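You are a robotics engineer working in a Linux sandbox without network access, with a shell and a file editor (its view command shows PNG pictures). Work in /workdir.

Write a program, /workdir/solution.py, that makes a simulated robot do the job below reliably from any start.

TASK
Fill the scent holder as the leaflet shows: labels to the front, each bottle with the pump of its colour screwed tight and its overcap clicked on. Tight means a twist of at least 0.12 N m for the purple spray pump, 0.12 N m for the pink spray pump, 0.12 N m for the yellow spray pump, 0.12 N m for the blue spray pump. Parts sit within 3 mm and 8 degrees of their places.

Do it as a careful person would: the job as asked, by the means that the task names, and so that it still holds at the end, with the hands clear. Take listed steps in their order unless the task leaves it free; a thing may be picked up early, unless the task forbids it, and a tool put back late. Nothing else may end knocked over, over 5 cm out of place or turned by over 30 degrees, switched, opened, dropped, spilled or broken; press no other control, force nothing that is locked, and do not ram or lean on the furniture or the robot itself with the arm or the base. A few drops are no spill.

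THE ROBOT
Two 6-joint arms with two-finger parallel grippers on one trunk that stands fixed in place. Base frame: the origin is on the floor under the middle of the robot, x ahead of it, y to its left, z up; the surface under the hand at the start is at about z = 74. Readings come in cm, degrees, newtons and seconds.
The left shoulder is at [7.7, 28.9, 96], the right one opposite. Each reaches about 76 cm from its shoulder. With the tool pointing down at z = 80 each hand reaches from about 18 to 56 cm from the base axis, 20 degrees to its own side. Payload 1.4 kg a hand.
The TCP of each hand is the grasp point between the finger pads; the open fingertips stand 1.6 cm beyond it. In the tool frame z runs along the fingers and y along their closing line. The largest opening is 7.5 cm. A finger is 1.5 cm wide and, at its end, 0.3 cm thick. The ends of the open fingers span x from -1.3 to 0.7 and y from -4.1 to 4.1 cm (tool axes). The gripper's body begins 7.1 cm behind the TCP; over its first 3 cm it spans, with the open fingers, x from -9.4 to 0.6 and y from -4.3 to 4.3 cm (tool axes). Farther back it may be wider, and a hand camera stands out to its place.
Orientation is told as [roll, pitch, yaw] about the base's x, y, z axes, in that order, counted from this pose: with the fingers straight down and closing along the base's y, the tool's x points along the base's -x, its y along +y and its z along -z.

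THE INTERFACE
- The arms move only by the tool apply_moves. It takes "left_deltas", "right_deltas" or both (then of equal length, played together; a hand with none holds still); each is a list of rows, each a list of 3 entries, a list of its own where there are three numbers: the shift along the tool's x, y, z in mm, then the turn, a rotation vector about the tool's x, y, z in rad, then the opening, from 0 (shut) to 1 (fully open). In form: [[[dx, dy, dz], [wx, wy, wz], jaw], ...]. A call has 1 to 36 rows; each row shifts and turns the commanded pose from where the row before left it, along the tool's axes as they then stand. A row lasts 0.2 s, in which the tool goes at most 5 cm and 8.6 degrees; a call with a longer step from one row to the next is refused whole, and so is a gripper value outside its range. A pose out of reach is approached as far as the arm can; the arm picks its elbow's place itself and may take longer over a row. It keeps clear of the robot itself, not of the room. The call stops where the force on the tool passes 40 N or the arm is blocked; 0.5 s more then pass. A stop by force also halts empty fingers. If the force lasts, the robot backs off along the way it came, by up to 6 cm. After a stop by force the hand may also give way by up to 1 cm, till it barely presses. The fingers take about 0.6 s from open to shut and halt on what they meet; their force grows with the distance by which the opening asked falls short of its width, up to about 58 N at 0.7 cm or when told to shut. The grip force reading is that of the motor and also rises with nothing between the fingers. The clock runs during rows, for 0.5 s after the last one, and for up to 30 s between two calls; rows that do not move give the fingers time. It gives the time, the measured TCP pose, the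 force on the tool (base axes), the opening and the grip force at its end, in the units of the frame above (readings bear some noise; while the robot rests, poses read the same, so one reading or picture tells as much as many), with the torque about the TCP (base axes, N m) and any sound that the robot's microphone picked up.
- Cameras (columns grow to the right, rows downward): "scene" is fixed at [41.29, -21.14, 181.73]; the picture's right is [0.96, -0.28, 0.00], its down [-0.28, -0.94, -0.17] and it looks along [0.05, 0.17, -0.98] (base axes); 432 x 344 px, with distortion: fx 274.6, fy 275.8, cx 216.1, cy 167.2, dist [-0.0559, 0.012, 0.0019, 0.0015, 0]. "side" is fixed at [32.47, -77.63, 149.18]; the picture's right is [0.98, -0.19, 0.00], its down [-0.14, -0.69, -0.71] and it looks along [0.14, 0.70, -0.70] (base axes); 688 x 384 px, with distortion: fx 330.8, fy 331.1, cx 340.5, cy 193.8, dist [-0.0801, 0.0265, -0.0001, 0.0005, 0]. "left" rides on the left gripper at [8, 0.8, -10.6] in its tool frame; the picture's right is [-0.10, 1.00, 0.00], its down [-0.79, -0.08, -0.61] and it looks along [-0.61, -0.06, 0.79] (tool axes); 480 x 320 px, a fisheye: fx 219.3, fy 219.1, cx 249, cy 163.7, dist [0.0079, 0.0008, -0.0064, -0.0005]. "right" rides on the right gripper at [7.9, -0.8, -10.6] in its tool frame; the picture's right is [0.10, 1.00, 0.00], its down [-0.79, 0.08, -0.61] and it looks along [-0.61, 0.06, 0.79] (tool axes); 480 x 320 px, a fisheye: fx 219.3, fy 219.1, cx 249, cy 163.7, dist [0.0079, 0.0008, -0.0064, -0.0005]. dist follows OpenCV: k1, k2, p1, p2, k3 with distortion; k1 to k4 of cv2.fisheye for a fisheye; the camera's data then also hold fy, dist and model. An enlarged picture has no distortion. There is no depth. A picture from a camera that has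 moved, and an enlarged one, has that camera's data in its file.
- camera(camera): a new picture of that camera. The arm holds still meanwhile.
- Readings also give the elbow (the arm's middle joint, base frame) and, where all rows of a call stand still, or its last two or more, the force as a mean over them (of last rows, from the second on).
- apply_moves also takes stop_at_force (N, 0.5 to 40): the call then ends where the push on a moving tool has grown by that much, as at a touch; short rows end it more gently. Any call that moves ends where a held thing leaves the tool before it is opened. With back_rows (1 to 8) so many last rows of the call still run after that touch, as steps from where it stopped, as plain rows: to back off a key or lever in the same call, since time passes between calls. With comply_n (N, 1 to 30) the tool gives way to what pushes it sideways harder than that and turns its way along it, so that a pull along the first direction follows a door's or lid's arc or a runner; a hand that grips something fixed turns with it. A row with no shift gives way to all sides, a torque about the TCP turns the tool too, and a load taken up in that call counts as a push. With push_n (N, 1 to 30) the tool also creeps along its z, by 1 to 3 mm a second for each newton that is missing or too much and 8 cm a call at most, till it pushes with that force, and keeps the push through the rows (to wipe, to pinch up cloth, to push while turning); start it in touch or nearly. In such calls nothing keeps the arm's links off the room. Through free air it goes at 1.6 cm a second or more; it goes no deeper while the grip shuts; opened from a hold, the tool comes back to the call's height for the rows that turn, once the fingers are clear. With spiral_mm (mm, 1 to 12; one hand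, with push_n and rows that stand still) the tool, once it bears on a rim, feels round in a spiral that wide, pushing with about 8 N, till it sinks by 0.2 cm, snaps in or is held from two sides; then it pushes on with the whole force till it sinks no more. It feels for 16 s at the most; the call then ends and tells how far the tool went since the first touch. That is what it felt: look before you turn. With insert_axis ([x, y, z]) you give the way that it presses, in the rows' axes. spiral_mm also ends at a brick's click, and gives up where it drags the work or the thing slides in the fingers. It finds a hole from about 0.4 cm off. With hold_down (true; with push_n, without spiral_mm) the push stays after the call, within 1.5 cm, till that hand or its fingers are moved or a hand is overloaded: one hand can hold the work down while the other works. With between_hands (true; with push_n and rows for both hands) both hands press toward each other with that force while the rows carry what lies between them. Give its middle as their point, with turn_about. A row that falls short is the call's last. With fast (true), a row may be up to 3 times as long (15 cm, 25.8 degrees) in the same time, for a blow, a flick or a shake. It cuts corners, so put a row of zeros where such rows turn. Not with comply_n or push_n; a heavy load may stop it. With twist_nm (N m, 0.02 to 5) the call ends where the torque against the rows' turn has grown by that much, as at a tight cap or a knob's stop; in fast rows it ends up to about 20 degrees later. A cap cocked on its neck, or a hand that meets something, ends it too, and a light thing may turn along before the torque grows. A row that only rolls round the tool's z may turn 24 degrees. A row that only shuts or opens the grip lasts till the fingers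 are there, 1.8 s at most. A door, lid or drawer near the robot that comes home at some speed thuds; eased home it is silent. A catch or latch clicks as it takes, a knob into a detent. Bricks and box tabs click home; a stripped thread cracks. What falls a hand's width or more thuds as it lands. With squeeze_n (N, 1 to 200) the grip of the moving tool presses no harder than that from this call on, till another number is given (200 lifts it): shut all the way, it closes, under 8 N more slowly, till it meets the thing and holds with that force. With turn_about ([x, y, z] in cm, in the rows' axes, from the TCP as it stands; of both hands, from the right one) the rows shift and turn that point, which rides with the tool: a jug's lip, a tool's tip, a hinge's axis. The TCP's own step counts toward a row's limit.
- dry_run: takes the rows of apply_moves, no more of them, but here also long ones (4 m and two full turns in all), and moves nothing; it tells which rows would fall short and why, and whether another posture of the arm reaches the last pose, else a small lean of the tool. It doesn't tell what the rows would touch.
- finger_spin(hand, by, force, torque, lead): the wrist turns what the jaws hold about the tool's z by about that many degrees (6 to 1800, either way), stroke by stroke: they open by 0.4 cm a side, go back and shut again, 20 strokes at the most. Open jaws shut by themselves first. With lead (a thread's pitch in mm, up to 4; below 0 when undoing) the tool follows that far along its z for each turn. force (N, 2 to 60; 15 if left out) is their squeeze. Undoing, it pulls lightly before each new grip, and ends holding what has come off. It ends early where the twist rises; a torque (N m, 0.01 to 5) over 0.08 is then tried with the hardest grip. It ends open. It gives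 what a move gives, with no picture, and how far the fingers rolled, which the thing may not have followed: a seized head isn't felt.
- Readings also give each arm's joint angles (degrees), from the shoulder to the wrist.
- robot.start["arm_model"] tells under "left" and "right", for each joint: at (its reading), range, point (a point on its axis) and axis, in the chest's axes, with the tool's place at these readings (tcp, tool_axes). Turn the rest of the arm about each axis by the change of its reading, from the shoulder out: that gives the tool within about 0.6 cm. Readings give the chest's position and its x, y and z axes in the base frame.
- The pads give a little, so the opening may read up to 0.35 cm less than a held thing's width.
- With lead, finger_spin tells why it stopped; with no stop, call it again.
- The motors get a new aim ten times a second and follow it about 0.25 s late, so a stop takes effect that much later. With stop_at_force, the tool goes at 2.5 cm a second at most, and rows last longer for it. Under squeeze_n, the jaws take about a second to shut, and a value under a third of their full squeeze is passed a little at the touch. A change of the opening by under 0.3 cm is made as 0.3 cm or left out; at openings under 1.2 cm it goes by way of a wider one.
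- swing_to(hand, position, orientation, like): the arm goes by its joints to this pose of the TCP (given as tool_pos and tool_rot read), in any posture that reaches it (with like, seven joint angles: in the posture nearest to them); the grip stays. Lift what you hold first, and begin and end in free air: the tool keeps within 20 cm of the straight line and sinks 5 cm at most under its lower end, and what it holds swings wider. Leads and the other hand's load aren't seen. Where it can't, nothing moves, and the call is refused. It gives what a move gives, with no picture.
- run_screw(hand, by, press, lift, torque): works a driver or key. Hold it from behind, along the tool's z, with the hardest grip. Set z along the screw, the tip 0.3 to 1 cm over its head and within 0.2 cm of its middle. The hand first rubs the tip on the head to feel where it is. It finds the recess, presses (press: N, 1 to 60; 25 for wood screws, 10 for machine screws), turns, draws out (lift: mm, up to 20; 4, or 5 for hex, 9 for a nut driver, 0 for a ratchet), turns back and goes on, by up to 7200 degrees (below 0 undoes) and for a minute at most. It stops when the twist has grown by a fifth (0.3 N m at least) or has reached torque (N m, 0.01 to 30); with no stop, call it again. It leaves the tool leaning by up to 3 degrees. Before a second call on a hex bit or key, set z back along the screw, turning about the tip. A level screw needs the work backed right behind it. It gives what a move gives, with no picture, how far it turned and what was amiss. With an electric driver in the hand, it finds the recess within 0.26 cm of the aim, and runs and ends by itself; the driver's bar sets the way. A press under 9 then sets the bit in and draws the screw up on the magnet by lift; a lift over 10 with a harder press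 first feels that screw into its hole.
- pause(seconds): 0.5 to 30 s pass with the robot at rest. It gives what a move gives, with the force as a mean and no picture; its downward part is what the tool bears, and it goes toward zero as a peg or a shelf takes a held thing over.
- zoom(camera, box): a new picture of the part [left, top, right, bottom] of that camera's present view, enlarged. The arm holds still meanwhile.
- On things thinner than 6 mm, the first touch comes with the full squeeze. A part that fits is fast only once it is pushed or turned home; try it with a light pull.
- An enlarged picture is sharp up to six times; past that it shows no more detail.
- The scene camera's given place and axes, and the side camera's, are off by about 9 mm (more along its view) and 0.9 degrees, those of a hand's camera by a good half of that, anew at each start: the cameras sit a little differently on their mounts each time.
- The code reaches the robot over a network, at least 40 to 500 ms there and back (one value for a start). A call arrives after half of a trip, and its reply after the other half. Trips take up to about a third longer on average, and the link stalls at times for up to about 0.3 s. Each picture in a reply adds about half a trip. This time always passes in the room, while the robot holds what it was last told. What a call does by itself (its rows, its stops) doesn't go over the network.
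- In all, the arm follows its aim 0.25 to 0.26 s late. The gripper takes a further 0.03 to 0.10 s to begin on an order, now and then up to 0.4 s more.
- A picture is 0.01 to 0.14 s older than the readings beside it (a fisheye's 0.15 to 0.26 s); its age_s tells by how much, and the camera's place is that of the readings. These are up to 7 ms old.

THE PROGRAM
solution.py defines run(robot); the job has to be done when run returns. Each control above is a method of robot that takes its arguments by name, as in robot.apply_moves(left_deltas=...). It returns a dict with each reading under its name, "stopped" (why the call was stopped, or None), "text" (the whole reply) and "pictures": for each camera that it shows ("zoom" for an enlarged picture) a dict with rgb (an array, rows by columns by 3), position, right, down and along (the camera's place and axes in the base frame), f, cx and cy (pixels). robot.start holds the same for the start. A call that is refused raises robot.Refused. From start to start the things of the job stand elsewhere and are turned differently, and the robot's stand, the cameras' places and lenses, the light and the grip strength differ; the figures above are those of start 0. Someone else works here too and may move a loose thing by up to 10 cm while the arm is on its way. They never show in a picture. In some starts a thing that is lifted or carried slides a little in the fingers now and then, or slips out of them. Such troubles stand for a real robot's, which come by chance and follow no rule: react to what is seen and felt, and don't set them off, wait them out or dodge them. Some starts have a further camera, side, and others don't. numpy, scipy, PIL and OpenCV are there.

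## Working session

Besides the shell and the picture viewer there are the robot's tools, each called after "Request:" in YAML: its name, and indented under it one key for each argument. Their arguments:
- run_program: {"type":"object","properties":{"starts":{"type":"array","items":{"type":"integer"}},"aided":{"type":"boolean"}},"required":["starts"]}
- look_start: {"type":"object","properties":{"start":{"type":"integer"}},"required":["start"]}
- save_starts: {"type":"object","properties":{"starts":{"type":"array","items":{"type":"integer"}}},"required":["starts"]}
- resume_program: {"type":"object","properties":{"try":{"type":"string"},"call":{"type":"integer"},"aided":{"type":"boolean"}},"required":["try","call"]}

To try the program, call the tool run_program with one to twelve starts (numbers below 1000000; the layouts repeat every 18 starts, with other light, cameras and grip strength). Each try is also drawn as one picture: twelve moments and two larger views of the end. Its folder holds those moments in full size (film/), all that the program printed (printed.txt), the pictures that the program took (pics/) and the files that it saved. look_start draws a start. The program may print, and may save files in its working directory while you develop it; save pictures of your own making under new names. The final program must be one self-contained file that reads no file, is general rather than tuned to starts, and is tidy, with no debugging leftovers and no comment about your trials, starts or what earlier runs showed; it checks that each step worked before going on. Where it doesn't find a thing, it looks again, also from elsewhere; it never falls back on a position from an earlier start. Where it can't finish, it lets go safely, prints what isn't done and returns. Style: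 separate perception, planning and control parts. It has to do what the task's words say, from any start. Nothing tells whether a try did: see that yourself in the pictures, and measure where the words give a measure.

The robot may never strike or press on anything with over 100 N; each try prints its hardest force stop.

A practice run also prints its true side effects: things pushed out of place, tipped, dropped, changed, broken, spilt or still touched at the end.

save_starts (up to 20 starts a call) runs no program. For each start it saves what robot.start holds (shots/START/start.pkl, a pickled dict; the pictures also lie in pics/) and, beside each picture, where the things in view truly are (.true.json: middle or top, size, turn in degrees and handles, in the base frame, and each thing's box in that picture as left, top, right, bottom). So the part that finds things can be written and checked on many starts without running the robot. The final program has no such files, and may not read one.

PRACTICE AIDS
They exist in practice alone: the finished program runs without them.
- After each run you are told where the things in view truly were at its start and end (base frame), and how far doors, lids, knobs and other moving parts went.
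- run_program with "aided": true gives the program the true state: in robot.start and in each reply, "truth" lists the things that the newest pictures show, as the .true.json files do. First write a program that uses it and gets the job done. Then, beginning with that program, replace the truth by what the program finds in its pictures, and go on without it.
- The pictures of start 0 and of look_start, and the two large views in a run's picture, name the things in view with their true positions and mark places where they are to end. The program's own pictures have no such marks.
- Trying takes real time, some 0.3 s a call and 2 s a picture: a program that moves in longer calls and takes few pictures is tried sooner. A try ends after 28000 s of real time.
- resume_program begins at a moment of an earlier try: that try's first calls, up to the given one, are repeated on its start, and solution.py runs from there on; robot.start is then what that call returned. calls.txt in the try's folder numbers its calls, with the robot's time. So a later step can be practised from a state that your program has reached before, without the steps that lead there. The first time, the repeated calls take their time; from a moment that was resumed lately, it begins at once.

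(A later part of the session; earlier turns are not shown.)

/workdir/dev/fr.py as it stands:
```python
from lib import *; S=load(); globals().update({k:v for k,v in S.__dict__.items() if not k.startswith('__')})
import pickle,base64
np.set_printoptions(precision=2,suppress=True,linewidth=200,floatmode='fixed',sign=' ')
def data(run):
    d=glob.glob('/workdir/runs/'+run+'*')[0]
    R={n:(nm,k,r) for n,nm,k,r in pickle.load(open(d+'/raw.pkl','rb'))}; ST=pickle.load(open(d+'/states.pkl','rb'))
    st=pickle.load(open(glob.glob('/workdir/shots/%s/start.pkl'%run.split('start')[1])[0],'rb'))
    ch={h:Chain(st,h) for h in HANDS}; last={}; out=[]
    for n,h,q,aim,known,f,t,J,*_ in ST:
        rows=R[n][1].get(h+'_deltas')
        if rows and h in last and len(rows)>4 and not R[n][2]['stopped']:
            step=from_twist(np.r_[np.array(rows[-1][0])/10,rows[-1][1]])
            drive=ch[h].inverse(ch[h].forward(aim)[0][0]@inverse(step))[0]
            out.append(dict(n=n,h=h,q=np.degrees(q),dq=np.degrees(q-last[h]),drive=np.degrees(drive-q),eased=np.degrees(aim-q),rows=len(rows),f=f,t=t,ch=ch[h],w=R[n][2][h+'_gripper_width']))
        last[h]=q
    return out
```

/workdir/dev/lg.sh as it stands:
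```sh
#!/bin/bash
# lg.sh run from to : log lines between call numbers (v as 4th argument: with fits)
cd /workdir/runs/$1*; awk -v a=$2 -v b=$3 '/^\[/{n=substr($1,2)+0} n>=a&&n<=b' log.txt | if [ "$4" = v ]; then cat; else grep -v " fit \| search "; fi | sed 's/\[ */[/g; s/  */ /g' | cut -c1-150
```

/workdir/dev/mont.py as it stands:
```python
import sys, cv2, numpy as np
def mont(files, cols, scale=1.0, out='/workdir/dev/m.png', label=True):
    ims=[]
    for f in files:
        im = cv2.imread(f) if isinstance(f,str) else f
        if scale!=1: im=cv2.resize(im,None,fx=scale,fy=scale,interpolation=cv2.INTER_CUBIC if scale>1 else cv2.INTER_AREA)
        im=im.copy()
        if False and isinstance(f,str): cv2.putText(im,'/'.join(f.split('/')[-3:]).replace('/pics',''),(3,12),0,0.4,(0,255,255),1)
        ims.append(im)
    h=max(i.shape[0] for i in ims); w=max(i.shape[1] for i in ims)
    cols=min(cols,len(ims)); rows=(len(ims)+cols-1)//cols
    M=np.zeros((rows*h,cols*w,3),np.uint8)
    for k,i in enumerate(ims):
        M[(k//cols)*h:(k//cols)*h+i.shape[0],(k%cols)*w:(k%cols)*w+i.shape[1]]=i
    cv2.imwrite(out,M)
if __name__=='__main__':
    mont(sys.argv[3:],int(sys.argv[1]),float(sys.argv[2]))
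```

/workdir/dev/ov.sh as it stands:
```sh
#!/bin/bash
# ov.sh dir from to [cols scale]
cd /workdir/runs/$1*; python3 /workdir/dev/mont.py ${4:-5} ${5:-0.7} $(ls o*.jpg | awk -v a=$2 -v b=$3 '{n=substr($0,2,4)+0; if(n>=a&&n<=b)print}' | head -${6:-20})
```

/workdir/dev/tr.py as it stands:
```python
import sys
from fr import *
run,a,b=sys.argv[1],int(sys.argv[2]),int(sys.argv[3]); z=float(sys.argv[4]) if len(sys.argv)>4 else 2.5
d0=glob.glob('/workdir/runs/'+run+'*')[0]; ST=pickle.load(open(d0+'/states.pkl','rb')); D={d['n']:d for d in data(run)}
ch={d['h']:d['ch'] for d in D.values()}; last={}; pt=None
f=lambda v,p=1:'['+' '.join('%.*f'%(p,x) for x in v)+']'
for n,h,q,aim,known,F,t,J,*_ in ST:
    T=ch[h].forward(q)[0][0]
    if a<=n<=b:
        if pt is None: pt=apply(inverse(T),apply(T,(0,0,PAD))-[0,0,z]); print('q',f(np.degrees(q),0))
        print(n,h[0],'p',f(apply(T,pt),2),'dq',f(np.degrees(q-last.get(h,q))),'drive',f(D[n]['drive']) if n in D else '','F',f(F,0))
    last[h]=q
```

```bash
cd /workdir/dev && cat src/1_geometry.py
```

```text
"""Fill the scent holder: the bottles first, then their pumps, then their overcaps.

Lengths are in cm and angles in degrees, except joint angles and twists (radians).
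Poses are 4 x 4 matrices in the base frame.

Parts of the file: geometry, perception, planning, control, and the job itself.
"""
import itertools
from collections import namedtuple
from functools import cached_property, lru_cache

import cv2
import numpy as np
from scipy.ndimage import maximum_filter1d
from scipy.optimize import least_squares
from scipy.spatial import ConvexHull
from scipy.spatial.transform import Rotation

# ======================================================================================
# Geometry
# ======================================================================================

TABLE = 74.0
HANDS = ("left", "right")
COLOURS = ("purple", "pink", "yellow", "blue")
UP = np.array([0.0, 0.0, 1.0])
TOOL_DOWN = np.diag([-1.0, 1.0, -1.0])
FULL_OPENING = 7.5

BOTTLE_HALF, BOTTLE_BEVEL, SHOULDER, BOTTLE_HEIGHT, NECK_RADIUS = 2.1, 0.42, 7.78, 9.8, 0.975
COLLAR_RADIUS, COLLAR_HEIGHT, PUMP_HEIGHT, TUBE_LENGTH = 1.35, 1.57, 3.97, 6.8
PUMP_SEAT, THREAD_START, THREAD_PITCH, FERRULE_HEIGHT = 8.5, 9.1, 0.3, 0.86
CAP_RADIUS, CAP_HEIGHT, CAP_SEAT = 1.235, 3.0, PUMP_SEAT + COLLAR_HEIGHT
HOLDER_HALF, HOLDER_HEIGHT, POCKET_FLOOR = (3.6, 14.6), 2.95, 0.8
POCKETS, POCKET_HALF = (10.8, 3.6, -3.6, -10.8), 2.22
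STAND_HALF, STAND_HEIGHT = (11.0, 2.8), 7.4
STAND_SLOTS = (-8.4, -2.8, 2.8, 8.4)


class Setback(Exception):
    """A step did not go as planned; the scene has to be looked at again."""


def pose(rotation=None, position=(0, 0, 0)):
    out = np.eye(4)
    out[:3, 3] = position
    if rotation is not None:
        out[:3, :3] = rotation
    return out


def shift(x=0.0, y=0.0, z=0.0):
    return pose(None, (x, y, z))


def inverse(T):
    return pose(T[:3, :3].T, -T[:3, :3].T @ T[:3, 3])


def apply(T, points):
    return np.asarray(points, float) @ T[:3, :3].T + T[:3, 3]


def turn(axes, *angles):
    """A pose that only turns, about the named moving axes."""
    return pose(Rotation.from_euler(axes, angles if len(axes) > 1 else angles[0],
                                    degrees=True).as_matrix())


def from_twist(x):
    return pose(Rotation.from_rotvec(x[3:]).as_matrix(), x[:3])


def to_twist(T):
    return np.r_[T[:3, 3], Rotation.from_matrix(T[:3, :3]).as_rotvec()]


def adjoint(T):
    """Carries a twist given in the frame T over into T's parent frame."""
    rotation = T[:3, :3]
    return np.block([[rotation, np.cross(T[:3, 3], rotation.T).T], [np.zeros((3, 3)), rotation]])


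def yaw_of(T):
    return np.degrees(np.arctan2(T[1, 0], T[0, 0]))


def heading_of(tool):
    return np.degrees(np.arctan2(-tool[0, 1], tool[1, 1]))


def lean_of(T):
    return np.degrees(np.arccos(np.clip(T[2, 2], -1, 1)))


def wrap(angle, period=360.0):
    return (angle + period / 2) % period - period / 2


def distance(A, B):
    return np.linalg.norm(A[:3, 3] - B[:3, 3])


def standing(x, y, yaw=0.0, z=TABLE):
    return shift(x, y, z) @ turn("Z", yaw)


def tool_pose(position, heading, lean):
    """The tool with a level closing line, its fingers leaning toward `heading`."""
    return shift(*position) @ turn("ZY", heading, -lean) @ pose(TOOL_DOWN)


class Solid:
    """A convex piece of a thing. With `facing` it is a flat mark seen from one side."""

    def __init__(self, points, paint, facing=None):
        self.points = np.asarray(points, float)
        self.paint = paint
        self.facing = None if facing is None else np.array(facing, float)
        self.middle = self.points.mean(0)
        self.radius = np.linalg.norm(self.points - self.middle, axis=1).max()

    @cached_property
    def planes(self):
        if len(self.points) <= 12:
            return np.unique(ConvexHull(self.points).equations.round(4), axis=0)
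        normals = np.vstack([lathe((1, 0), steps=16), UP, -UP])
        return np.c_[normals, -(self.points @ normals.T).max(0)]

    def gap(self, points):
        """How far these points lie outside the solid, at the least."""
        return (points @ self.planes[:, :3].T + self.planes[:, 3]).max(-1)

    def entry(self, eye, points, margin=0.0):
        """How far along each sight line (1 at its point) the solid begins; inf if missed."""
        start = self.planes[:, :3] @ eye + self.planes[:, 3] - margin
        slope = (points - eye) @ self.planes[:, :3].T
        t = -start / np.where(slope == 0, 1e-12, slope)
        near = np.where(slope < 0, t, -np.inf).max(1)
        far = np.where(slope >= 0, t, np.inf).min(1)
        return np.where((near < far) & (far > 0), near, np.inf)


def lathe(*profile, steps=32):
    a = np.arange(steps) * 2 * np.pi / steps
    return np.vstack([np.c_[r * np.cos(a), r * np.sin(a), np.full(steps, z)] for r, z in profile])


def rounded_square(half_x, half_y, radius, z):
    a = np.linspace(0, np.pi / 2, 4)
    return np.vstack([np.c_[sx * (half_x - radius + radius * np.cos(a)),
                            sy * (half_y - radius + radius * np.sin(a)), np.full(4, z)]
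                      for sx in (-1, 1) for sy in (-1, 1)])


def corners(xs, ys, zs):
    return np.array(list(itertools.product(xs, ys, zs)), float)


@lru_cache(None)
def bottle_shape(colour, label=False):
    r = 0.5
    body = [rounded_square(*[BOTTLE_HALF - r + r * np.sin(a)] * 2, r * np.sin(a) + 1e-3, z)
            for a in np.linspace(0, np.pi / 2, 4)
            for z in (r - r * np.cos(a), SHOULDER - r + r * np.cos(a))]
    shape = [Solid(np.vstack(body), colour),
             Solid(lathe((NECK_RADIUS, SHOULDER), (NECK_RADIUS, BOTTLE_HEIGHT)), colour),
             Solid(lathe((0.68, BOTTLE_HEIGHT)), "hole", UP)]
    if label:
        shape.append(Solid(corners((-1.605, 1.605), [-BOTTLE_HALF - 0.02], (2.98, 6.8)), "white",
                           (0, -1, 0)))
    return tuple(shape)


@lru_cache(None)
def pump_shape(colour, tube=False):
    shape = [Solid(lathe((COLLAR_RADIUS, 0), (COLLAR_RADIUS, COLLAR_HEIGHT - 0.1),
                         (COLLAR_RADIUS - 0.1, COLLAR_HEIGHT)), colour),
             Solid(lathe((0.92, COLLAR_HEIGHT), (0.92, 2.33), steps=16), None),
             Solid(lathe((0.7, 2.78), (0.7, PUMP_HEIGHT - 0.08), (0.62, PUMP_HEIGHT)), "any")]
    if tube:
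        shape += [Solid(lathe((0.55, 0), (0.55, -0.6), (0.3, -1.5), steps=16), None),
                  Solid(lathe((0.2, 0), (0.2, -TUBE_LENGTH), steps=16), "any")]
    return tuple(shape)


@lru_cache(None)
def cap_shape(colour):
    top = (CAP_RADIUS - 0.105, CAP_HEIGHT)
    return (Solid(lathe((CAP_RADIUS, 0), (CAP_RADIUS, CAP_HEIGHT - 0.1), top), colour),
            Solid(lathe(top), "any", UP))


@lru_cache(None)
def holder_shape(plates=()):
    shape = [Solid(np.vstack([rounded_square(*np.subtract(HOLDER_HALF, inset), 0.42, z)
                              for inset, z in ((0.07, 0), (0, 0.15), (0, HOLDER_HEIGHT))]), "wood")]
    opening = corners(*[(-POCKET_HALF, POCKET_HALF)] * 2, [HOLDER_HEIGHT])
    shape += [Solid(opening + [0, y, 0], "hole", UP) for y in POCKETS]
    shape += [Solid(corners([-HOLDER_HALF[0]], (y - 2.9, y + 2.9), (0.475, 2.48)), colour,
                    (-1, 0, 0)) for y, colour in zip(POCKETS, plates)]
    return tuple(shape)


@lru_cache(None)
def stand_shape():
    return (Solid(np.vstack([rounded_square(*STAND_HALF, 0.25, z) for z in (0, STAND_HEIGHT)]),
                  "wood"),)


@lru_cache(None)
def leaflet_shape():
    board = np.vstack([corners([0], (-21, 21), [0]), corners([14.8], (-21, 21), [26.4])])
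    return (Solid(np.vstack([board, board + [0.3, 0, 0]]), "print"),
            Solid(np.vstack([board + [0.5, 0, 0], corners([19.3], (-21, 21), [0])]), None))


def raised(shape, height):
    return tuple(Solid(solid.points + height * UP, solid.paint, solid.facing) for solid in shape)


def squeezed(shape, direction, ratio):
    """The shape as it gives way between the fingers."""
    squeeze = np.eye(3) - (1 - ratio) * np.outer(direction, direction)
    return tuple(Solid(solid.points @ squeeze, solid.paint, solid.facing) for solid in shape)


# Sections of one finger in the tool frame: z, x from and to, y from and to beyond the pad.
FINGER = ((1.6, -0.57, 0.6, 0.01, 0.31), (-0.55, -2.3, 0.6, 0.03, 0.62),
          (-4.0, -5.6, 0.6, 0.29, 1.97), (-5.6, -8.0, 0.6, 0.3, 2.7))


@lru_cache(64)
def finger_shape(opening, sections=len(FINGER)):
    shape = []
    for side in (1, -1):
        cuts = [corners((x0, x1), side * (opening / 2 + np.array([y0, y1])), [z])
                for z, x0, x1, y0, y1 in FINGER[:sections]]
        shape += [Solid(np.vstack(pair), "dark") for pair in zip(cuts, cuts[1:])]
    return tuple(shape)


class Chain:
    """The joints of one arm as the motors read them."""

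    MOVING = [0, 1, 3, 4, 5, 6]

    def __init__(self, start, hand):
        model = start["arm_model"][hand]
        chest = pose(np.array(start["chest axes"]).T, start["chest position"])
        self.at = np.radians(np.array(model["at"])[self.MOVING])
        self.limits = np.radians(np.array(model["range"])[self.MOVING]).T
        axes = np.array(model["axis"])[self.MOVING] @ chest[:3, :3].T
        self.axes = axes / np.linalg.norm(axes, axis=1, keepdims=True)
        self.points = apply(chest, np.array(model["point"])[self.MOVING])
        tool = chest @ pose(np.array(model["tool_axes"]).T, model["tcp"])
        self.tool = pose(Rotation.from_matrix(tool[:3, :3]).as_matrix(), tool[:3, 3])
        along = (self.points[4] - self.points[5]) @ self.axes[5]
        self.wrist = self.points[5] + along * self.axes[5]

    def spin(self, joint, angles):
        return Rotation.from_rotvec(np.outer(angles, self.axes[joint])).as_matrix()

    def forward(self, q):
        """Tool poses, joint points and joint axes for rows of joint angles."""
        q = np.atleast_2d(q)
        frame = np.tile(np.eye(4), (len(q), 1, 1))
        points, axes = [], []
        for j, point in enumerate(self.points):
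            points.append(frame[:, :3, :3] @ point + frame[:, :3, 3])
            axes.append(frame[:, :3, :3] @ self.axes[j])
            step = np.tile(np.eye(4), (len(q), 1, 1))
            step[:, :3, :3] = self.spin(j, q[:, j] - self.at[j])
            step[:, :3, 3] = point - step[:, :3, :3] @ point
            frame = frame @ step
        return frame @ self.tool, np.stack(points, 1), np.stack(axes, 1)

    def jacobian(self, q, point):
        """Speed of `point` (cm) and of the tool's turning for each joint."""
        _, points, axes = self.forward(q)
        return np.vstack([np.cross(axes[0], point - points[0]).T, axes[0].T])

    def angle(self, joint, start, end):
        axis = self.axes[joint]
        return np.arctan2(np.cross(start, end) @ axis,
                          (start * end).sum(-1) - (start @ axis) * (end @ axis))

    def inverse(self, poses):
        """Joint angles with the elbow up for rows of poses; nan where out of reach."""
        poses = np.reshape(poses, (-1, 4, 4))
        p, across = self.points, self.axes[1]
        motion = poses @ inverse(self.tool)
        wrist = motion[:, :3, :3] @ self.wrist + motion[:, :3, 3]
        base = self.angle(0, self.wrist - p[0], wrist - p[0])
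        undo = self.spin(0, -base)
        wrist = p[0] + np.einsum("nij,nj->ni", undo, wrist - p[0])
        rest = undo @ motion[:, :3, :3]
        roll_axis = rest @ self.axes[5]
        sense = np.sign(np.cross(self.axes[4], self.axes[5]) @ across)
        swing = sense * (np.arcsin(np.clip(roll_axis @ across, -1, 1))
                         - np.arcsin(self.axes[5] @ across))
        pitch = self.angle(1, self.spin(4, swing) @ self.axes[5], roll_axis)
        rest = self.spin(4, -swing) @ self.spin(1, -pitch) @ rest
        roll = self.angle(5, across, rest @ across)
        goal = wrist - self.spin(1, pitch) @ (self.wrist - p[3]) - p[1]
        upper, fore = p[2] - p[1], p[3] - p[2]
        upper, fore, goal = (v - np.multiply.outer(v @ across, across) for v in (upper, fore, goal))
        cosine = (((goal ** 2).sum(1) - upper @ upper - fore @ fore)
                  / (2 * np.linalg.norm(upper) * np.linalg.norm(fore)))
        elbow = np.arccos(np.clip(cosine, -1, 1)) - self.angle(2, upper, fore)
        shoulder = self.angle(1, upper + self.spin(2, elbow) @ fore, goal)
        q = self.at + np.c_[base, shoulder, elbow, pitch - shoulder - elbow, swing, roll]
        middle = self.limits.mean(0)
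        q = middle + wrap(q - middle, 2 * np.pi)
        q[np.abs(cosine) > 1] = np.nan
        return q


class ArmModel:
    """Where hand and camera truly are: the chain, with joint offsets, sag and camera mount."""

    SPREAD = np.r_[np.radians([1, 1.5, 1.5, 3, 3, 3]), np.radians([0.8, 0.8, 0.8]), [0.4] * 3,
                   [0.5] * 3, np.radians([0.5] * 3)]

    def __init__(self, start, hand):
        self.chain = Chain(start, hand)
        self.errors = np.zeros(len(self.SPREAD))
        self.given_mount = inverse(read_pose(start, hand)) @ camera_pose(start["pictures"][hand])

    def true_joints(self, q):
        tool, points, _ = self.chain.forward(q)
        lever = np.linalg.norm(tool[:, None, :2, 3] - points[:, 1:4, :2], axis=2)
        true = np.atleast_2d(q) + self.errors[:6]
        true[:, 1:4] += self.errors[6:9] * (lever - [45, 28, 12]) / 25
        return true

    def tools(self, q):
        return shift(*self.errors[9:12]) @ self.chain.forward(self.true_joints(q))[0]

    def tool(self, q):
        return self.tools(q)[0]

    @property
    def mount(self):
        return self.given_mount @ from_twist(self.errors[12:])

    def joints(self, poses):
        """Motor angles that truly bring the tool to these poses; nan where out of reach."""
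        true = self.chain.inverse(shift(*-self.errors[9:12]) @ poses)
        q = np.nan_to_num(true)
        for _ in range(3):
            q = q - (self.true_joints(q) - np.nan_to_num(true))
        return np.where(np.isnan(true), np.nan, q)


def read_pose(reading, hand):
    rotation = Rotation.from_euler("xyz", reading[hand + "_tool_rot"], degrees=True).as_matrix()
    return pose(rotation @ TOOL_DOWN, reading[hand + "_tool_pos"])


def camera_pose(data):
    axes = np.array([data["right"], data["down"], data["along"]], float).T
    return pose(Rotation.from_matrix(axes).as_matrix(), data["position"])
```

```bash
cd /workdir/dev && python3 tr.py 037_start2 535 612 | cut -c1-200
```

```text
q [42 48 49 48 87 1]
537 r p [47.78 9.61 91.57] dq [-0.6 0.1 2.4 -1.2 0.1 -0.0] drive [-0.6 1.0 -0.3 -0.9 -0.0 -0.4] F [-6 -4 -2]
538 r p [47.76 9.27 91.14] dq [-0.3 -0.0 0.8 -0.1 -0.1 -0.1] drive [0.2 0.5 -1.9 0.4 0.5 0.0] F [-2 -1 -1]
541 r p [47.96 9.38 91.59] dq [-0.1 -0.1 -0.6 0.1 -0.1 -0.0] drive  F [-2 -2 -4]
542 r p [47.97 9.51 91.78] dq [0.1 0.0 -0.4 0.1 0.1 0.0] drive  F [-6 -5 -4]
543 r p [47.42 8.62 92.03] dq [-0.1 0.0 -1.6 3.6 0.7 -0.1] drive [-0.0 0.2 0.7 0.0 0.9 -0.1] F [0 0 -1]
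544 r p [47.66 9.04 92.79] dq [0.0 -0.1 -1.1 -0.1 -0.4 0.0] drive [0.0 0.4 -0.1 -0.3 0.5 -0.2] F [1 1 -0]
545 r p [47.68 9.07 93.07] dq [-0.0 0.0 -0.6 0.4 0.0 0.1] drive [0.1 0.3 -0.6 -0.9 0.2 -0.3] F [-2 -2 -2]
546 r p [47.88 9.33 93.98] dq [0.1 -0.0 -1.6 0.6 0.1 -0.1] drive [-0.0 0.3 0.4 -0.9 0.2 -0.1] F [-2 -2 -1]
547 r p [47.50 8.98 93.78] dq [-0.0 0.0 -0.1 1.2 0.0 -0.0] drive [-0.0 0.3 0.5 0.3 0.3 -0.1] F [-0 -1 -0]
548 r p [47.67 9.08 94.36] dq [-0.0 -0.0 -1.0 0.4 0.1 -0.0] drive [0.1 0.3 -0.2 -0.5 0.2 -0.2] F [-7 -6 -4]
549 r p [47.87 9.15 94.96] dq [0.0 -0.0 -1.1 0.4 0.3 0.0] drive [0.0 0.3 -0.2 -0.7 0.0 -0.2] F [-4 -4 -3]
550 r p [47.66 9.01 94.68] dq [0.0 -0.0 0.4 0.3 0.0 -0.0] drive [-0.0 0.3 -0.5 0.9 0.1 -0.2] F [-3 -4 -2]
551 r p [47.68 9.10 93.98] dq [0.0 0.9 -0.3 0.0 -0.0 0.0] drive  F [-5 -4 -2]
552 r p [47.74 9.10 93.35] dq [-0.0 0.8 -0.3 0.1 0.0 -0.0] drive  F [-8 -7 -4]
553 r p [47.71 9.12 93.19] dq [0.0 0.2 -0.0 0.0 -0.0 0.0] drive  F [-6 -6 -2]
554 r p [47.70 9.11 92.54] dq [-0.0 0.7 -0.1 0.0 0.0 -0.0] drive  F [-9 -9 -5]
555 r p [47.70 9.09 92.20] dq [-0.0 0.4 -0.0 -0.0 0.0 -0.0] drive  F [-7 -6 -3]
556 r p [47.71 9.04 91.69] dq [-0.0 0.7 -0.3 0.2 0.0 -0.0] drive  F [-9 -7 -3]
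557 r p [47.63 9.09 91.39] dq [0.1 0.3 -0.1 0.0 0.1 0.0] drive  F [-8 -8 -3]
558 r p [47.67 9.06 91.31] dq [-0.1 0.1 -0.0 -0.0 -0.1 0.0] drive  F [-7 -6 -2]
559 r p [47.52 8.97 90.36] dq [0.0 1.2 -0.4 0.5 -0.0 0.0] drive  F [-2 -2 1]
560 r p [47.49 8.98 90.32] dq [0.0 0.0 0.0 0.0 0.0 -0.0] drive  F [-1 -1 2]
561 r p [47.50 8.90 90.03] dq [-0.1 0.3 0.1 -0.0 -0.0 0.0] drive  F [-5 -5 -0]
566 r p [47.47 9.05 88.54] dq [0.0 -1.6 6.5 -5.5 -0.3 0.1] drive [0.0 -1.9 0.4 -0.7 -0.6 -0.3] F [1 1 -1]
567 r p [47.59 9.13 88.51] dq [-0.0 -3.1 6.5 -5.6 -0.1 -0.1] drive [0.1 -0.9 0.3 -1.4 -0.6 -1.0] F [2 1 0]
568 r p [48.59 10.31 88.39] dq [0.0 -0.7 3.2 -6.4 -0.6 -0.0] drive [0.1 0.7 2.0 -0.7 -0.3 -0.5] F [4 4 5]
569 r p [48.29 9.59 83.83] dq [-0.1 1.5 6.9 -6.5 0.8 0.0] drive [-0.5 2.5 1.1 1.5 0.6 -0.5] F [-2 -2 2]
572 r p [48.22 9.67 83.92] dq [0.1 -0.1 -0.0 0.1 -0.0 0.0] drive  F [0 0 0]
573 r p [48.20 9.65 83.93] dq [-0.0 -0.0 -0.0 0.1 0.0 -0.0] drive  F [2 0 0]
574 r p [48.17 9.62 83.94] dq [-0.0 -0.0 -0.0 0.2 -0.0 0.0] drive  F [-0 0 1]
575 r p [48.20 9.54 83.98] dq [-0.1 -0.1 0.0 0.1 -0.1 -0.0] drive  F [4 3 -0]
576 r p [48.17 9.57 83.99] dq [0.1 -0.0 0.0 0.0 0.1 -0.0] drive  F [6 6 0]
577 r p [48.03 9.61 83.84] dq [0.1 0.1 0.1 0.0 -0.0 0.0] drive  F [-3 -1 2]
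578 r p [48.13 9.60 83.88] dq [-0.2 -1.0 2.2 -2.2 -0.5 -0.0] drive [-0.4 -0.4 2.0 2.5 -0.6 -0.2] F [5 6 2]
579 r p [47.43 9.07 83.99] dq [-0.0 -1.4 1.9 0.4 -0.3 0.0] drive [-0.1 -0.4 1.7 3.9 -0.6 -0.2] F [2 2 3]
580 r p [47.34 9.17 83.98] dq [0.1 -0.2 0.4 -0.4 0.0 -0.0] drive [-0.1 1.2 0.4 3.6 -0.0 -0.2] F [1 1 2]
581 r p [47.37 9.09 83.96] dq [-0.1 0.0 -0.0 0.1 0.1 0.0] drive [0.0 1.1 0.6 3.0 -0.1 -0.2] F [-1 -1 1]
584 r p [47.35 9.08 84.06] dq [0.0 -0.1 -0.1 0.2 -0.0 0.0] drive  F [0 1 -0]
585 r p [47.34 9.04 84.08] dq [-0.0 -0.0 -0.0 0.1 0.0 -0.0] drive  F [5 4 -1]
586 r p [47.30 8.94 84.09] dq [-0.1 -0.1 0.0 0.2 -0.1 0.0] drive  F [5 5 -0]
587 r p [47.23 8.91 84.12] dq [0.0 -0.1 0.0 0.2 0.0 -0.0] drive  F [4 4 -1]
588 r p [46.86 8.68 84.06] dq [0.1 -0.1 -0.0 1.1 0.1 0.0] drive  F [7 7 -1]
589 r p [46.60 8.48 83.95] dq [-0.0 -0.0 0.0 0.7 -0.1 -0.0] drive  F [4 4 -2]
590 r p [45.99 8.03 83.47] dq [0.1 0.1 0.3 1.3 0.1 0.0] drive  F [3 1 1]
591 r p [45.88 7.86 83.28] dq [0.0 0.0 0.2 0.1 0.2 0.0] drive [-0.2 1.0 -0.2 0.2 0.7 -0.2] F [-2 -2 1]
592 r p [45.75 7.80 83.30] dq [0.0 -0.1 -0.0 0.4 -0.1 -0.0] drive  F [1 2 -1]
593 r p [45.69 7.74 83.30] dq [-0.0 -0.0 -0.0 0.2 0.0 -0.0] drive  F [1 1 -0]
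594 r p [45.65 7.69 83.30] dq [-0.0 -0.0 0.0 0.1 -0.1 -0.0] drive  F [3 2 -1]
595 r p [45.66 7.69 83.35] dq [-0.0 -0.1 0.0 -0.0 0.0 -0.0] drive  F [4 3 -1]
596 r p [45.69 7.71 83.45] dq [0.0 -0.1 -0.0 -0.0 0.1 0.0] drive  F [7 6 -1]
597 r p [45.68 7.70 83.54] dq [-0.0 -0.1 -0.0 0.1 0.0 -0.0] drive  F [5 5 -2]
598 r p [45.82 7.79 84.11] dq [-0.0 -0.6 0.1 -0.1 0.0 -0.0] drive  F [6 5 -1]
599 r p [45.81 7.76 84.15] dq [-0.0 -0.1 -0.0 0.1 -0.0 0.0] drive  F [4 4 -0]
600 r p [45.75 7.75 83.99] dq [-0.0 0.1 0.1 -0.1 -0.1 -0.0] drive  F [2 2 2]
601 r p [46.32 8.18 84.10] dq [0.0 0.1 0.2 -1.9 0.2 0.0] drive [-0.1 0.9 0.0 -0.8 0.7 -0.2] F [2 1 1]
602 r p [46.65 8.48 84.26] dq [-0.0 -0.0 0.0 -1.0 0.0 -0.0] drive [-0.1 0.9 -0.0 -1.0 0.3 -0.2] F [1 1 1]
603 r p [46.65 8.51 84.24] dq [0.0 0.0 0.0 -0.1 0.0 -0.0] drive [-0.1 1.0 0.3 -0.2 0.1 -0.2] F [-2 -2 1]
604 r p [46.90 8.63 84.33] dq [-0.1 0.0 0.0 -0.7 -0.0 0.0] drive [0.0 1.1 0.3 0.1 0.2 -0.2] F [1 1 2]
605 r p [46.73 8.52 84.23] dq [0.0 0.0 -0.0 0.5 -0.0 0.0] drive  F [-1 -0 2]
606 r p [46.69 8.56 84.20] dq [0.1 0.0 -0.0 0.0 0.0 -0.0] drive  F [-4 -3 1]
607 r p [46.80 8.56 84.22] dq [0.0 0.0 0.0 -0.2 0.3 0.0] drive [-0.0 1.1 0.4 -0.2 -0.0 -0.2] F [-1 -1 1]
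608 r p [46.62 8.39 83.25] dq [-0.0 1.0 0.1 -0.0 -0.1 -0.0] drive  F [-0 -1 2]
609 r p [46.40 8.18 82.17] dq [-0.0 1.1 0.1 -0.0 0.0 -0.0] drive  F [1 0 2]
612 r p [46.33 8.19 82.10] dq [0.1 0.0 0.0 0.0 0.1 0.0] drive  F [-1 -0 2]
```

```bash
cd /workdir/dev && cat fr.py; ./lg.sh 037_start4 585 738 | cut -c1-130 | head -120
```

```text
from lib import *; S=load(); globals().update({k:v for k,v in S.__dict__.items() if not k.startswith('__')})
import pickle,base64
np.set_printoptions(precision=2,suppress=True,linewidth=200,floatmode='fixed',sign=' ')
def data(run):
    d=glob.glob('/workdir/runs/'+run+'*')[0]
    R={n:(nm,k,r) for n,nm,k,r in pickle.load(open(d+'/raw.pkl','rb'))}; ST=pickle.load(open(d+'/states.pkl','rb'))
    st=pickle.load(open(glob.glob('/workdir/shots/%s/start.pkl'%run.split('start')[1])[0],'rb'))
    ch={h:Chain(st,h) for h in HANDS}; last={}; out=[]
    for n,h,q,aim,known,f,t,J,*_ in ST:
        rows=R[n][1].get(h+'_deltas')
        if rows and h in last and len(rows)>4 and not R[n][2]['stopped']:
            step=from_twist(np.r_[np.array(rows[-1][0])/10,rows[-1][1]])
            drive=ch[h].inverse(ch[h].forward(aim)[0][0]@inverse(step))[0]
            out.append(dict(n=n,h=h,q=np.degrees(q),dq=np.degrees(q-last[h]),drive=np.degrees(drive-q),eased=np.degrees(aim-q),rows=len(rows),f=f,t=t,ch=ch[h],w=R[n][2][h+'_gripper_width']))
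        last[h]=q
    return out
[588 1001s] line_up [-0.66 -0.82 0.01] -> [-0.05 -0.1 -0.45] 0.05 in 12
[592 1006s] plunge -0.10 [0.22 0.04 0.1 ] [-4.5 -3. 0.2] in 4
[594 1006s] stack 0.00 xyz [48.05 3.17 74.7 ] yaw -89.2 lean 0.3
[594 1006s] FED pink pump 0.90 tries 1 [0.24 0.05 -1.03]
[596 1006s] stack 0.00 xyz [48.05 3.17 74.71] yaw -89.2 lean 0.3
[601 1014s] stack 0.00 xyz [48.15 2.87 74.52] yaw -89.4 lean 0.3
[605 1022s] settle [-1.75 -2.12 -3.64] -> [0.16 -0.08 -4.1 ] 2.47 in 4
[607 1022s] stack 0.00 xyz [48.02 3.18 74.72] yaw -89.0 lean 0.2
[612 1031s] line_up [0.21 0.43 -4.45] -> [-0.52 -0.37 -4.98] 0.02 in 5
[615 1035s] plunge 5.78 [-0.54 -0.46 -5.78] [-1.5 -1.6 0.3] in 3
[619 1042s] settle [-0.4 -0.3 -4.38] -> [-0.24 -0.02 -0.02] 0.25 in 4
[621 1042s] stack 0.00 xyz [48.17 3.22 74.7 ] yaw -89.0 lean 0.2
[622 1045s] line_up [-0.13 -0.02 -0.55] -> [-0.13 -0.07 -0.6 ] 0.03 in 1
[627 1052s] plunge 0.96 [-0.13 -0.3 -0.96] [-3.3 -2.5 3.6] in 5
[628 1053s] hoist -0.09 [-0.36 -0.43 -0.09] [-0.5 -2.1 -3.1] in 1
[632 1060s] settle [-0.39 -0.44 0.08] -> [-0.15 0.05 -0.24] 0.21 in 3
[634 1060s] stack 0.00 xyz [48.13 3.27 74.69] yaw -89.0 lean 0.1
[640 1071s] line_up [-0.19 0.13 -0.75] -> [-0.13 -0.12 -0.84] 0.02 in 6
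[646 1079s] plunge 0.63 [0.07 0.02 -0.63] [-1.6 -1.4 2.9] in 6
[647 1080s] hoist -0.07 [-0.03 -0.1 -0.07] [4.8 2.3 -1.4] in 1
[648 1081s] settle [0.05 -0.02 0.1 ] -> [0.05 -0.02 0.1 ] 0.08 in 0
[650 1081s] stack 0.00 xyz [48.07 3.34 74.73] yaw -89.1 lean 0.1
[658 1096s] line_up [-0.04 0.02 -0.34] -> [-0.08 -0.12 -0.4 ] 0.07 in 8
[663 1102s] plunge 0.72 [-0.05 -0.11 -0.72] [-2.8 -2.1 3. ] in 5
[665 1105s] hoist -0.11 [-0.12 -0.22 -0.11] [3.5 2.6 -1.3] in 2
[666 1106s] settle [0.1 0.06 0.08] -> [0.1 0.06 0.08] 0.13 in 0
[668 1106s] stack 0.00 xyz [48.17 3.25 74.7 ] yaw -89.2 lean 0.0
[676 1120s] line_up [0.19 -0.06 -0.44] -> [-0.08 -0.14 -0.6 ] 0.07 in 8
[681 1127s] plunge 0.95 [-0.25 -0.31 -0.95] [-5.8 -4. 2.8] in 5
[683 1129s] hoist -0.13 [-0.38 -0.32 -0.13] [2.2 1.1 -1.6] in 2
[685 1132s] settle [-0.38 -0.1 0.06] -> [0.02 0.03 0.02] 0.07 in 1
[687 1132s] stack 0.00 xyz [48.16 3.33 74.72] yaw -89.2 lean 0.1
[689 1136s] line_up [-0. 0.09 -0.45] -> [-0.06 -0.06 -0.5 ] 0.03 in 2
[694 1142s] plunge 0.64 [0.06 -0.11 -0.64] [-4.2 -3. 1.3] in 5
[696 1145s] hoist 0.01 [-0.1 -0.15 0.01] [3.5 1.8 -2.6] in 2
[698 1148s] settle [0.13 -0.14 0.18] -> [-0.08 0.04 -0.21] 0.16 in 1
[700 1148s] stack 0.00 xyz [48.17 3.24 74.7 ] yaw -89.3 lean 0.1
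[704 1155s] line_up [-0.02 -0.07 -0.73] -> [-0.14 -0.12 -0.77] 0.03 in 4
[710 1163s] plunge 0.69 [-0.07 -0.09 -0.69] [-1.9 -1.1 3.9] in 6
[712 1166s] hoist -0.01 [-0.15 -0.16 -0.01] [3.6 2.7 -1.4] in 2
[717 1174s] settle [-0.26 -0.21 0.17] -> [0.02 -0.11 -0.07] 0.12 in 4
[719 1174s] stack 0.00 xyz [48.18 3.32 74.68] yaw -89.3 lean 0.0
[722 1180s] line_up [-0.14 -0.19 -0.55] -> [-0.08 -0.09 -0.55] 0.02 in 3
[729 1189s] plunge -0.10 [0.3 0.22 0.1 ] [-3.1 -1.1 2. ] in 7
[731 1189s] stack 0.00 xyz [48.23 3.24 74.64] yaw -89.3 lean 0.1
[731 1189s] FED pink pump 0.90 tries 8 [-0.43 0.2 -0.97]
[731 1189s] release right
[734 1195s] screw pink pump
[734 1195s] Stroke(hand='left', lean=20, first=np.int64(50), last=np.int64(-115))
[734 1195s] go right xyz [19. -50. 97.] head -58 lean 0
[736 1206s] go left xyz [47.9 3. 90.9] head 50 lean 20
[738 1213s] EXC [('install', 1913), ('screw', 1817), ('sight', 1803), ('<lambda>', 1983), ('sight_stack', 1634)] Setback('the pink
[738 1213s] END real 1041 s
```

```bash
cd /workdir/dev && ./lg.sh 037_start4 560 606 v | cut -c1-130; python3 tr.py 037_start4 570 627 | cut -c1-200; ./ov.sh 037_start4 572 621 5 0.6
```

```text
[562 960s] settle [0.11 -0.05 0.13] -> [0.1 0.09 0.13] 0.18 in 6
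[564 962s] fit pink 0.99 xyz [53.69 -26.42 81.23] yaw 114.1 lean 0.6
[569 972s] fit pink 1.00 xyz [53.85 -26.31 89.75] yaw 114.2 lean 0.6
[569 972s] insert right pink pump
[569 972s] go right xyz [47.8 2.9 94.8] head 46 lean 30
[571 979s] fit pink 0.82 xyz [48.25 3.21 93.18] yaw -164.3 lean 0.8
[572 979s] fit pink 0.82 xyz [48.04 3.14 74.71] yaw -89.2 lean 0.2
[572 979s] stack 0.00 xyz [48.04 3.14 74.71] yaw -89.2 lean 0.2
[574 984s] settle [-0.26 -0.2 -1.37] -> [0. 0.01 -0.11] 0.07 in 2
[575 984s] fit pink 0.84 xyz [48.82 3.85 91.35] yaw -164.4 lean 0.3
[576 984s] fit pink 0.79 xyz [48.11 3.13 74.73] yaw -89.3 lean 0.2
[576 984s] stack 0.00 xyz [48.11 3.13 74.73] yaw -89.3 lean 0.2
[579 989s] hoist -0.14 [-0.78 -0.88 -0.14] [2.5 1.2 -2.4] in 3
[584 995s] hoist -0.08 [0.1 0.31 -0.08] [4.1 2.3 -0.1] in 3
[588 1001s] line_up [-0.66 -0.82 0.01] -> [-0.05 -0.1 -0.45] 0.05 in 12
[592 1006s] plunge -0.10 [0.22 0.04 0.1 ] [-4.5 -3. 0.2] in 4
[593 1006s] fit pink 0.87 xyz [48.2 3.3 90.26] yaw -164.6 lean 3.0
[594 1006s] fit pink 0.77 xyz [48.05 3.17 74.7 ] yaw -89.2 lean 0.3
[594 1006s] stack 0.00 xyz [48.05 3.17 74.7 ] yaw -89.2 lean 0.3
[594 1006s] FED pink pump 0.90 tries 1 [0.24 0.05 -1.03]
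[595 1006s] fit pink 0.85 xyz [48.16 3.27 90.29] yaw -164.6 lean 2.9
[596 1006s] fit pink 0.77 xyz [48.05 3.17 74.71] yaw -89.2 lean 0.3
[596 1006s] stack 0.00 xyz [48.05 3.17 74.71] yaw -89.2 lean 0.3
[600 1014s] fit pink 0.73 xyz [49.95 5.04 88.44] yaw -164.0 lean 6.5
[601 1014s] fit pink 0.78 xyz [48.15 2.87 74.52] yaw -89.4 lean 0.3
[601 1014s] stack 0.00 xyz [48.15 2.87 74.52] yaw -89.4 lean 0.3
[605 1022s] settle [-1.75 -2.12 -3.64] -> [0.16 -0.08 -4.1 ] 2.47 in 4
[606 1022s] fit pink 0.67 xyz [47.82 2.76 88.96] yaw -163.4 lean 2.4
q [37 42 56 53 86 -11]
570 r p [48.57 2.33 91.73] dq [28.4 8.5 -21.0 4.0 -25.6 -47.6] drive [0.4 1.6 0.4 -0.7 -0.7 -0.9] F [1 -0 1]
573 r p [48.33 2.20 89.81] dq [0.0 0.5 3.1 -2.4 0.0 -0.0] drive [0.1 1.6 -0.2 -0.4 -0.0 -0.3] F [-1 -1 -0]
574 r p [48.38 2.18 90.47] dq [-0.0 -0.0 -1.4 1.3 0.1 0.1] drive [0.1 0.3 0.0 -0.4 0.4 0.0] F [0 0 -2]
577 r p [48.40 2.20 90.57] dq [-0.0 -0.1 -0.0 -0.0 -0.1 -0.0] drive  F [3 2 -2]
578 r p [48.42 2.19 90.61] dq [0.0 -0.0 -0.0 -0.0 0.1 0.0] drive  F [1 2 -2]
579 r p [48.46 2.21 90.91] dq [-0.0 -0.4 0.1 -0.1 0.0 0.0] drive  F [2 1 -2]
580 r p [48.42 2.23 90.85] dq [0.0 0.1 -0.0 0.1 0.0 -0.0] drive  F [3 2 1]
581 r p [47.68 1.14 90.48] dq [-0.1 0.1 -0.2 2.8 1.1 -0.1] drive [0.1 -0.3 -0.2 0.6 1.1 0.2] F [-2 -1 -2]
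582 r p [47.65 1.18 90.56] dq [0.0 -0.2 0.1 -0.1 -0.1 0.1] drive  F [2 1 -2]
583 r p [47.65 1.20 90.59] dq [0.0 -0.0 -0.0 -0.0 -0.0 0.0] drive  F [3 1 -1]
584 r p [47.68 1.23 90.89] dq [-0.0 -0.4 0.1 -0.1 -0.0 0.0] drive  F [4 2 -0]
585 r p [47.70 1.28 90.86] dq [0.0 0.1 -0.1 -0.0 0.0 -0.0] drive  F [1 1 1]
586 r p [47.97 1.65 90.98] dq [-0.0 0.0 -0.0 -0.9 -0.4 -0.0] drive [0.1 -0.1 -0.4 0.2 0.3 0.1] F [-0 -1 -1]
587 r p [47.97 1.66 90.99] dq [0.0 0.0 -0.1 0.0 -0.0 0.0] drive  F [1 -1 -1]
588 r p [47.81 1.58 90.95] dq [0.0 0.0 -0.0 0.4 0.0 -0.0] drive [0.1 -0.1 -0.4 -0.5 -0.1 0.1] F [-2 -2 -2]
589 r p [47.80 1.56 90.62] dq [-0.0 0.4 -0.1 0.1 -0.0 0.0] drive  F [-4 -4 -1]
590 r p [47.76 1.57 90.29] dq [0.0 0.4 -0.1 0.0 0.0 -0.0] drive  F [-4 -3 -1]
591 r p [47.72 1.53 89.88] dq [0.0 0.5 0.0 0.0 -0.0 0.0] drive  F [-4 -4 -1]
592 r p [47.67 1.53 89.53] dq [0.0 0.4 -0.0 -0.0 -0.0 0.0] drive  F [-4 -3 0]
597 r p [47.57 1.59 87.84] dq [0.0 -1.1 5.8 -5.4 -0.3 -0.1] drive [0.1 -1.8 1.0 -1.7 -0.9 -0.9] F [8 6 3]
598 r p [47.83 1.73 87.76] dq [-0.0 -2.6 5.4 -5.5 0.0 -0.0] drive [-0.3 -0.7 1.1 -1.5 -0.2 -1.0] F [4 3 3]
599 r p [49.48 3.20 87.06] dq [-0.2 -0.0 3.6 -8.9 -1.0 -0.2] drive [-0.3 2.4 2.3 2.6 -0.0 -1.0] F [1 2 4]
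602 r p [49.34 2.63 86.18] dq [0.0 -0.2 2.1 -1.3 1.1 -0.3] drive [-0.5 3.6 3.7 8.7 2.5 -1.2] F [3 2 6]
603 r p [49.28 2.53 85.91] dq [-0.0 0.1 0.3 -0.2 0.0 -0.0] drive [-0.7 4.6 5.0 11.8 2.7 -0.6] F [3 3 11]
604 r p [40.36 -5.23 76.67] dq [-0.3 6.8 5.4 14.2 1.9 -0.1] drive [-0.5 -1.2 1.0 0.7 1.1 -0.5] F [-2 -1 -2]
605 r p [47.49 1.07 87.56] dq [0.1 -10.3 -4.6 -8.7 -2.3 -0.8] drive [0.2 -1.6 -1.3 -1.1 -0.8 -0.7] F [0 -0 -0]
608 r p [48.35 1.89 88.01] dq [-0.1 0.0 -0.1 -2.6 -0.7 -0.0] drive [0.1 -0.7 -0.6 -1.1 -0.5 -0.1] F [1 0 -1]
609 r p [48.38 1.85 88.02] dq [-0.0 -0.0 0.0 0.0 0.1 0.1] drive [-0.2 -0.7 -0.2 -0.2 0.3 0.1] F [1 0 -0]
610 r p [48.33 1.91 88.02] dq [-0.0 -0.0 -0.0 0.0 -0.3 -0.0] drive [-0.1 -0.7 -0.2 -0.1 0.5 0.2] F [1 1 -1]
611 r p [48.33 1.89 88.03] dq [-0.1 -0.0 0.0 0.0 -0.1 0.0] drive [-0.0 -0.7 -0.2 -0.1 0.3 0.2] F [2 1 -0]
612 r p [48.29 1.93 88.04] dq [0.0 -0.0 0.0 -0.0 -0.1 -0.0] drive  F [3 2 -0]
613 r p [48.29 1.88 88.00] dq [-0.1 0.1 -0.0 0.1 -0.0 0.0] drive  F [2 2 1]
614 r p [48.26 1.93 87.98] dq [0.1 0.0 0.0 -0.0 0.0 -0.0] drive  F [2 1 2]
615 r p [48.24 1.95 87.94] dq [0.0 0.1 -0.0 0.0 -0.0 0.0] drive  F [-2 -2 0]
616 r p [47.29 1.31 84.25] dq [0.8 3.4 1.1 -0.2 2.2 1.2] drive [0.3 1.2 0.1 -1.1 1.1 0.9] F [-3 -2 -0]
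617 r p [47.70 1.65 84.06] dq [0.0 1.1 -1.3 -0.0 -0.0 -0.1] drive [0.0 1.8 -1.4 -0.5 0.5 -0.8] F [-5 -4 -1]
618 r p [47.53 1.31 82.94] dq [-0.1 1.3 -0.1 0.2 0.3 0.1] drive [-0.0 -0.9 -0.6 -0.4 -0.2 -0.1] F [-2 -1 -1]
619 r p [47.97 1.58 83.71] dq [-0.1 -0.4 -0.8 0.0 -0.2 -0.2] drive [0.0 0.2 -0.1 -0.2 0.3 0.2] F [0 0 -2]
622 r p [47.98 1.64 83.76] dq [0.1 -0.0 -0.0 -0.0 0.0 -0.0] drive [0.0 -0.4 -0.5 -0.1 0.2 0.0] F [-1 0 -1]
623 r p [47.94 1.66 83.68] dq [0.0 0.1 -0.0 0.0 -0.0 0.0] drive  F [-3 -2 1]
624 r p [47.89 1.60 83.37] dq [0.0 0.4 -0.1 0.1 0.1 -0.0] drive  F [-4 -2 0]
625 r p [47.82 1.66 83.24] dq [0.1 0.2 -0.0 -0.0 0.0 -0.0] drive  F [-4 -3 2]
626 r p [47.84 1.63 83.23] dq [-0.0 0.0 -0.0 -0.0 -0.0 0.0] drive  F [-4 -4 4]
627 r p [47.83 1.68 83.23] dq [0.1 -0.0 0.0 -0.1 0.0 -0.0] drive  F [-3 -2 4]
```

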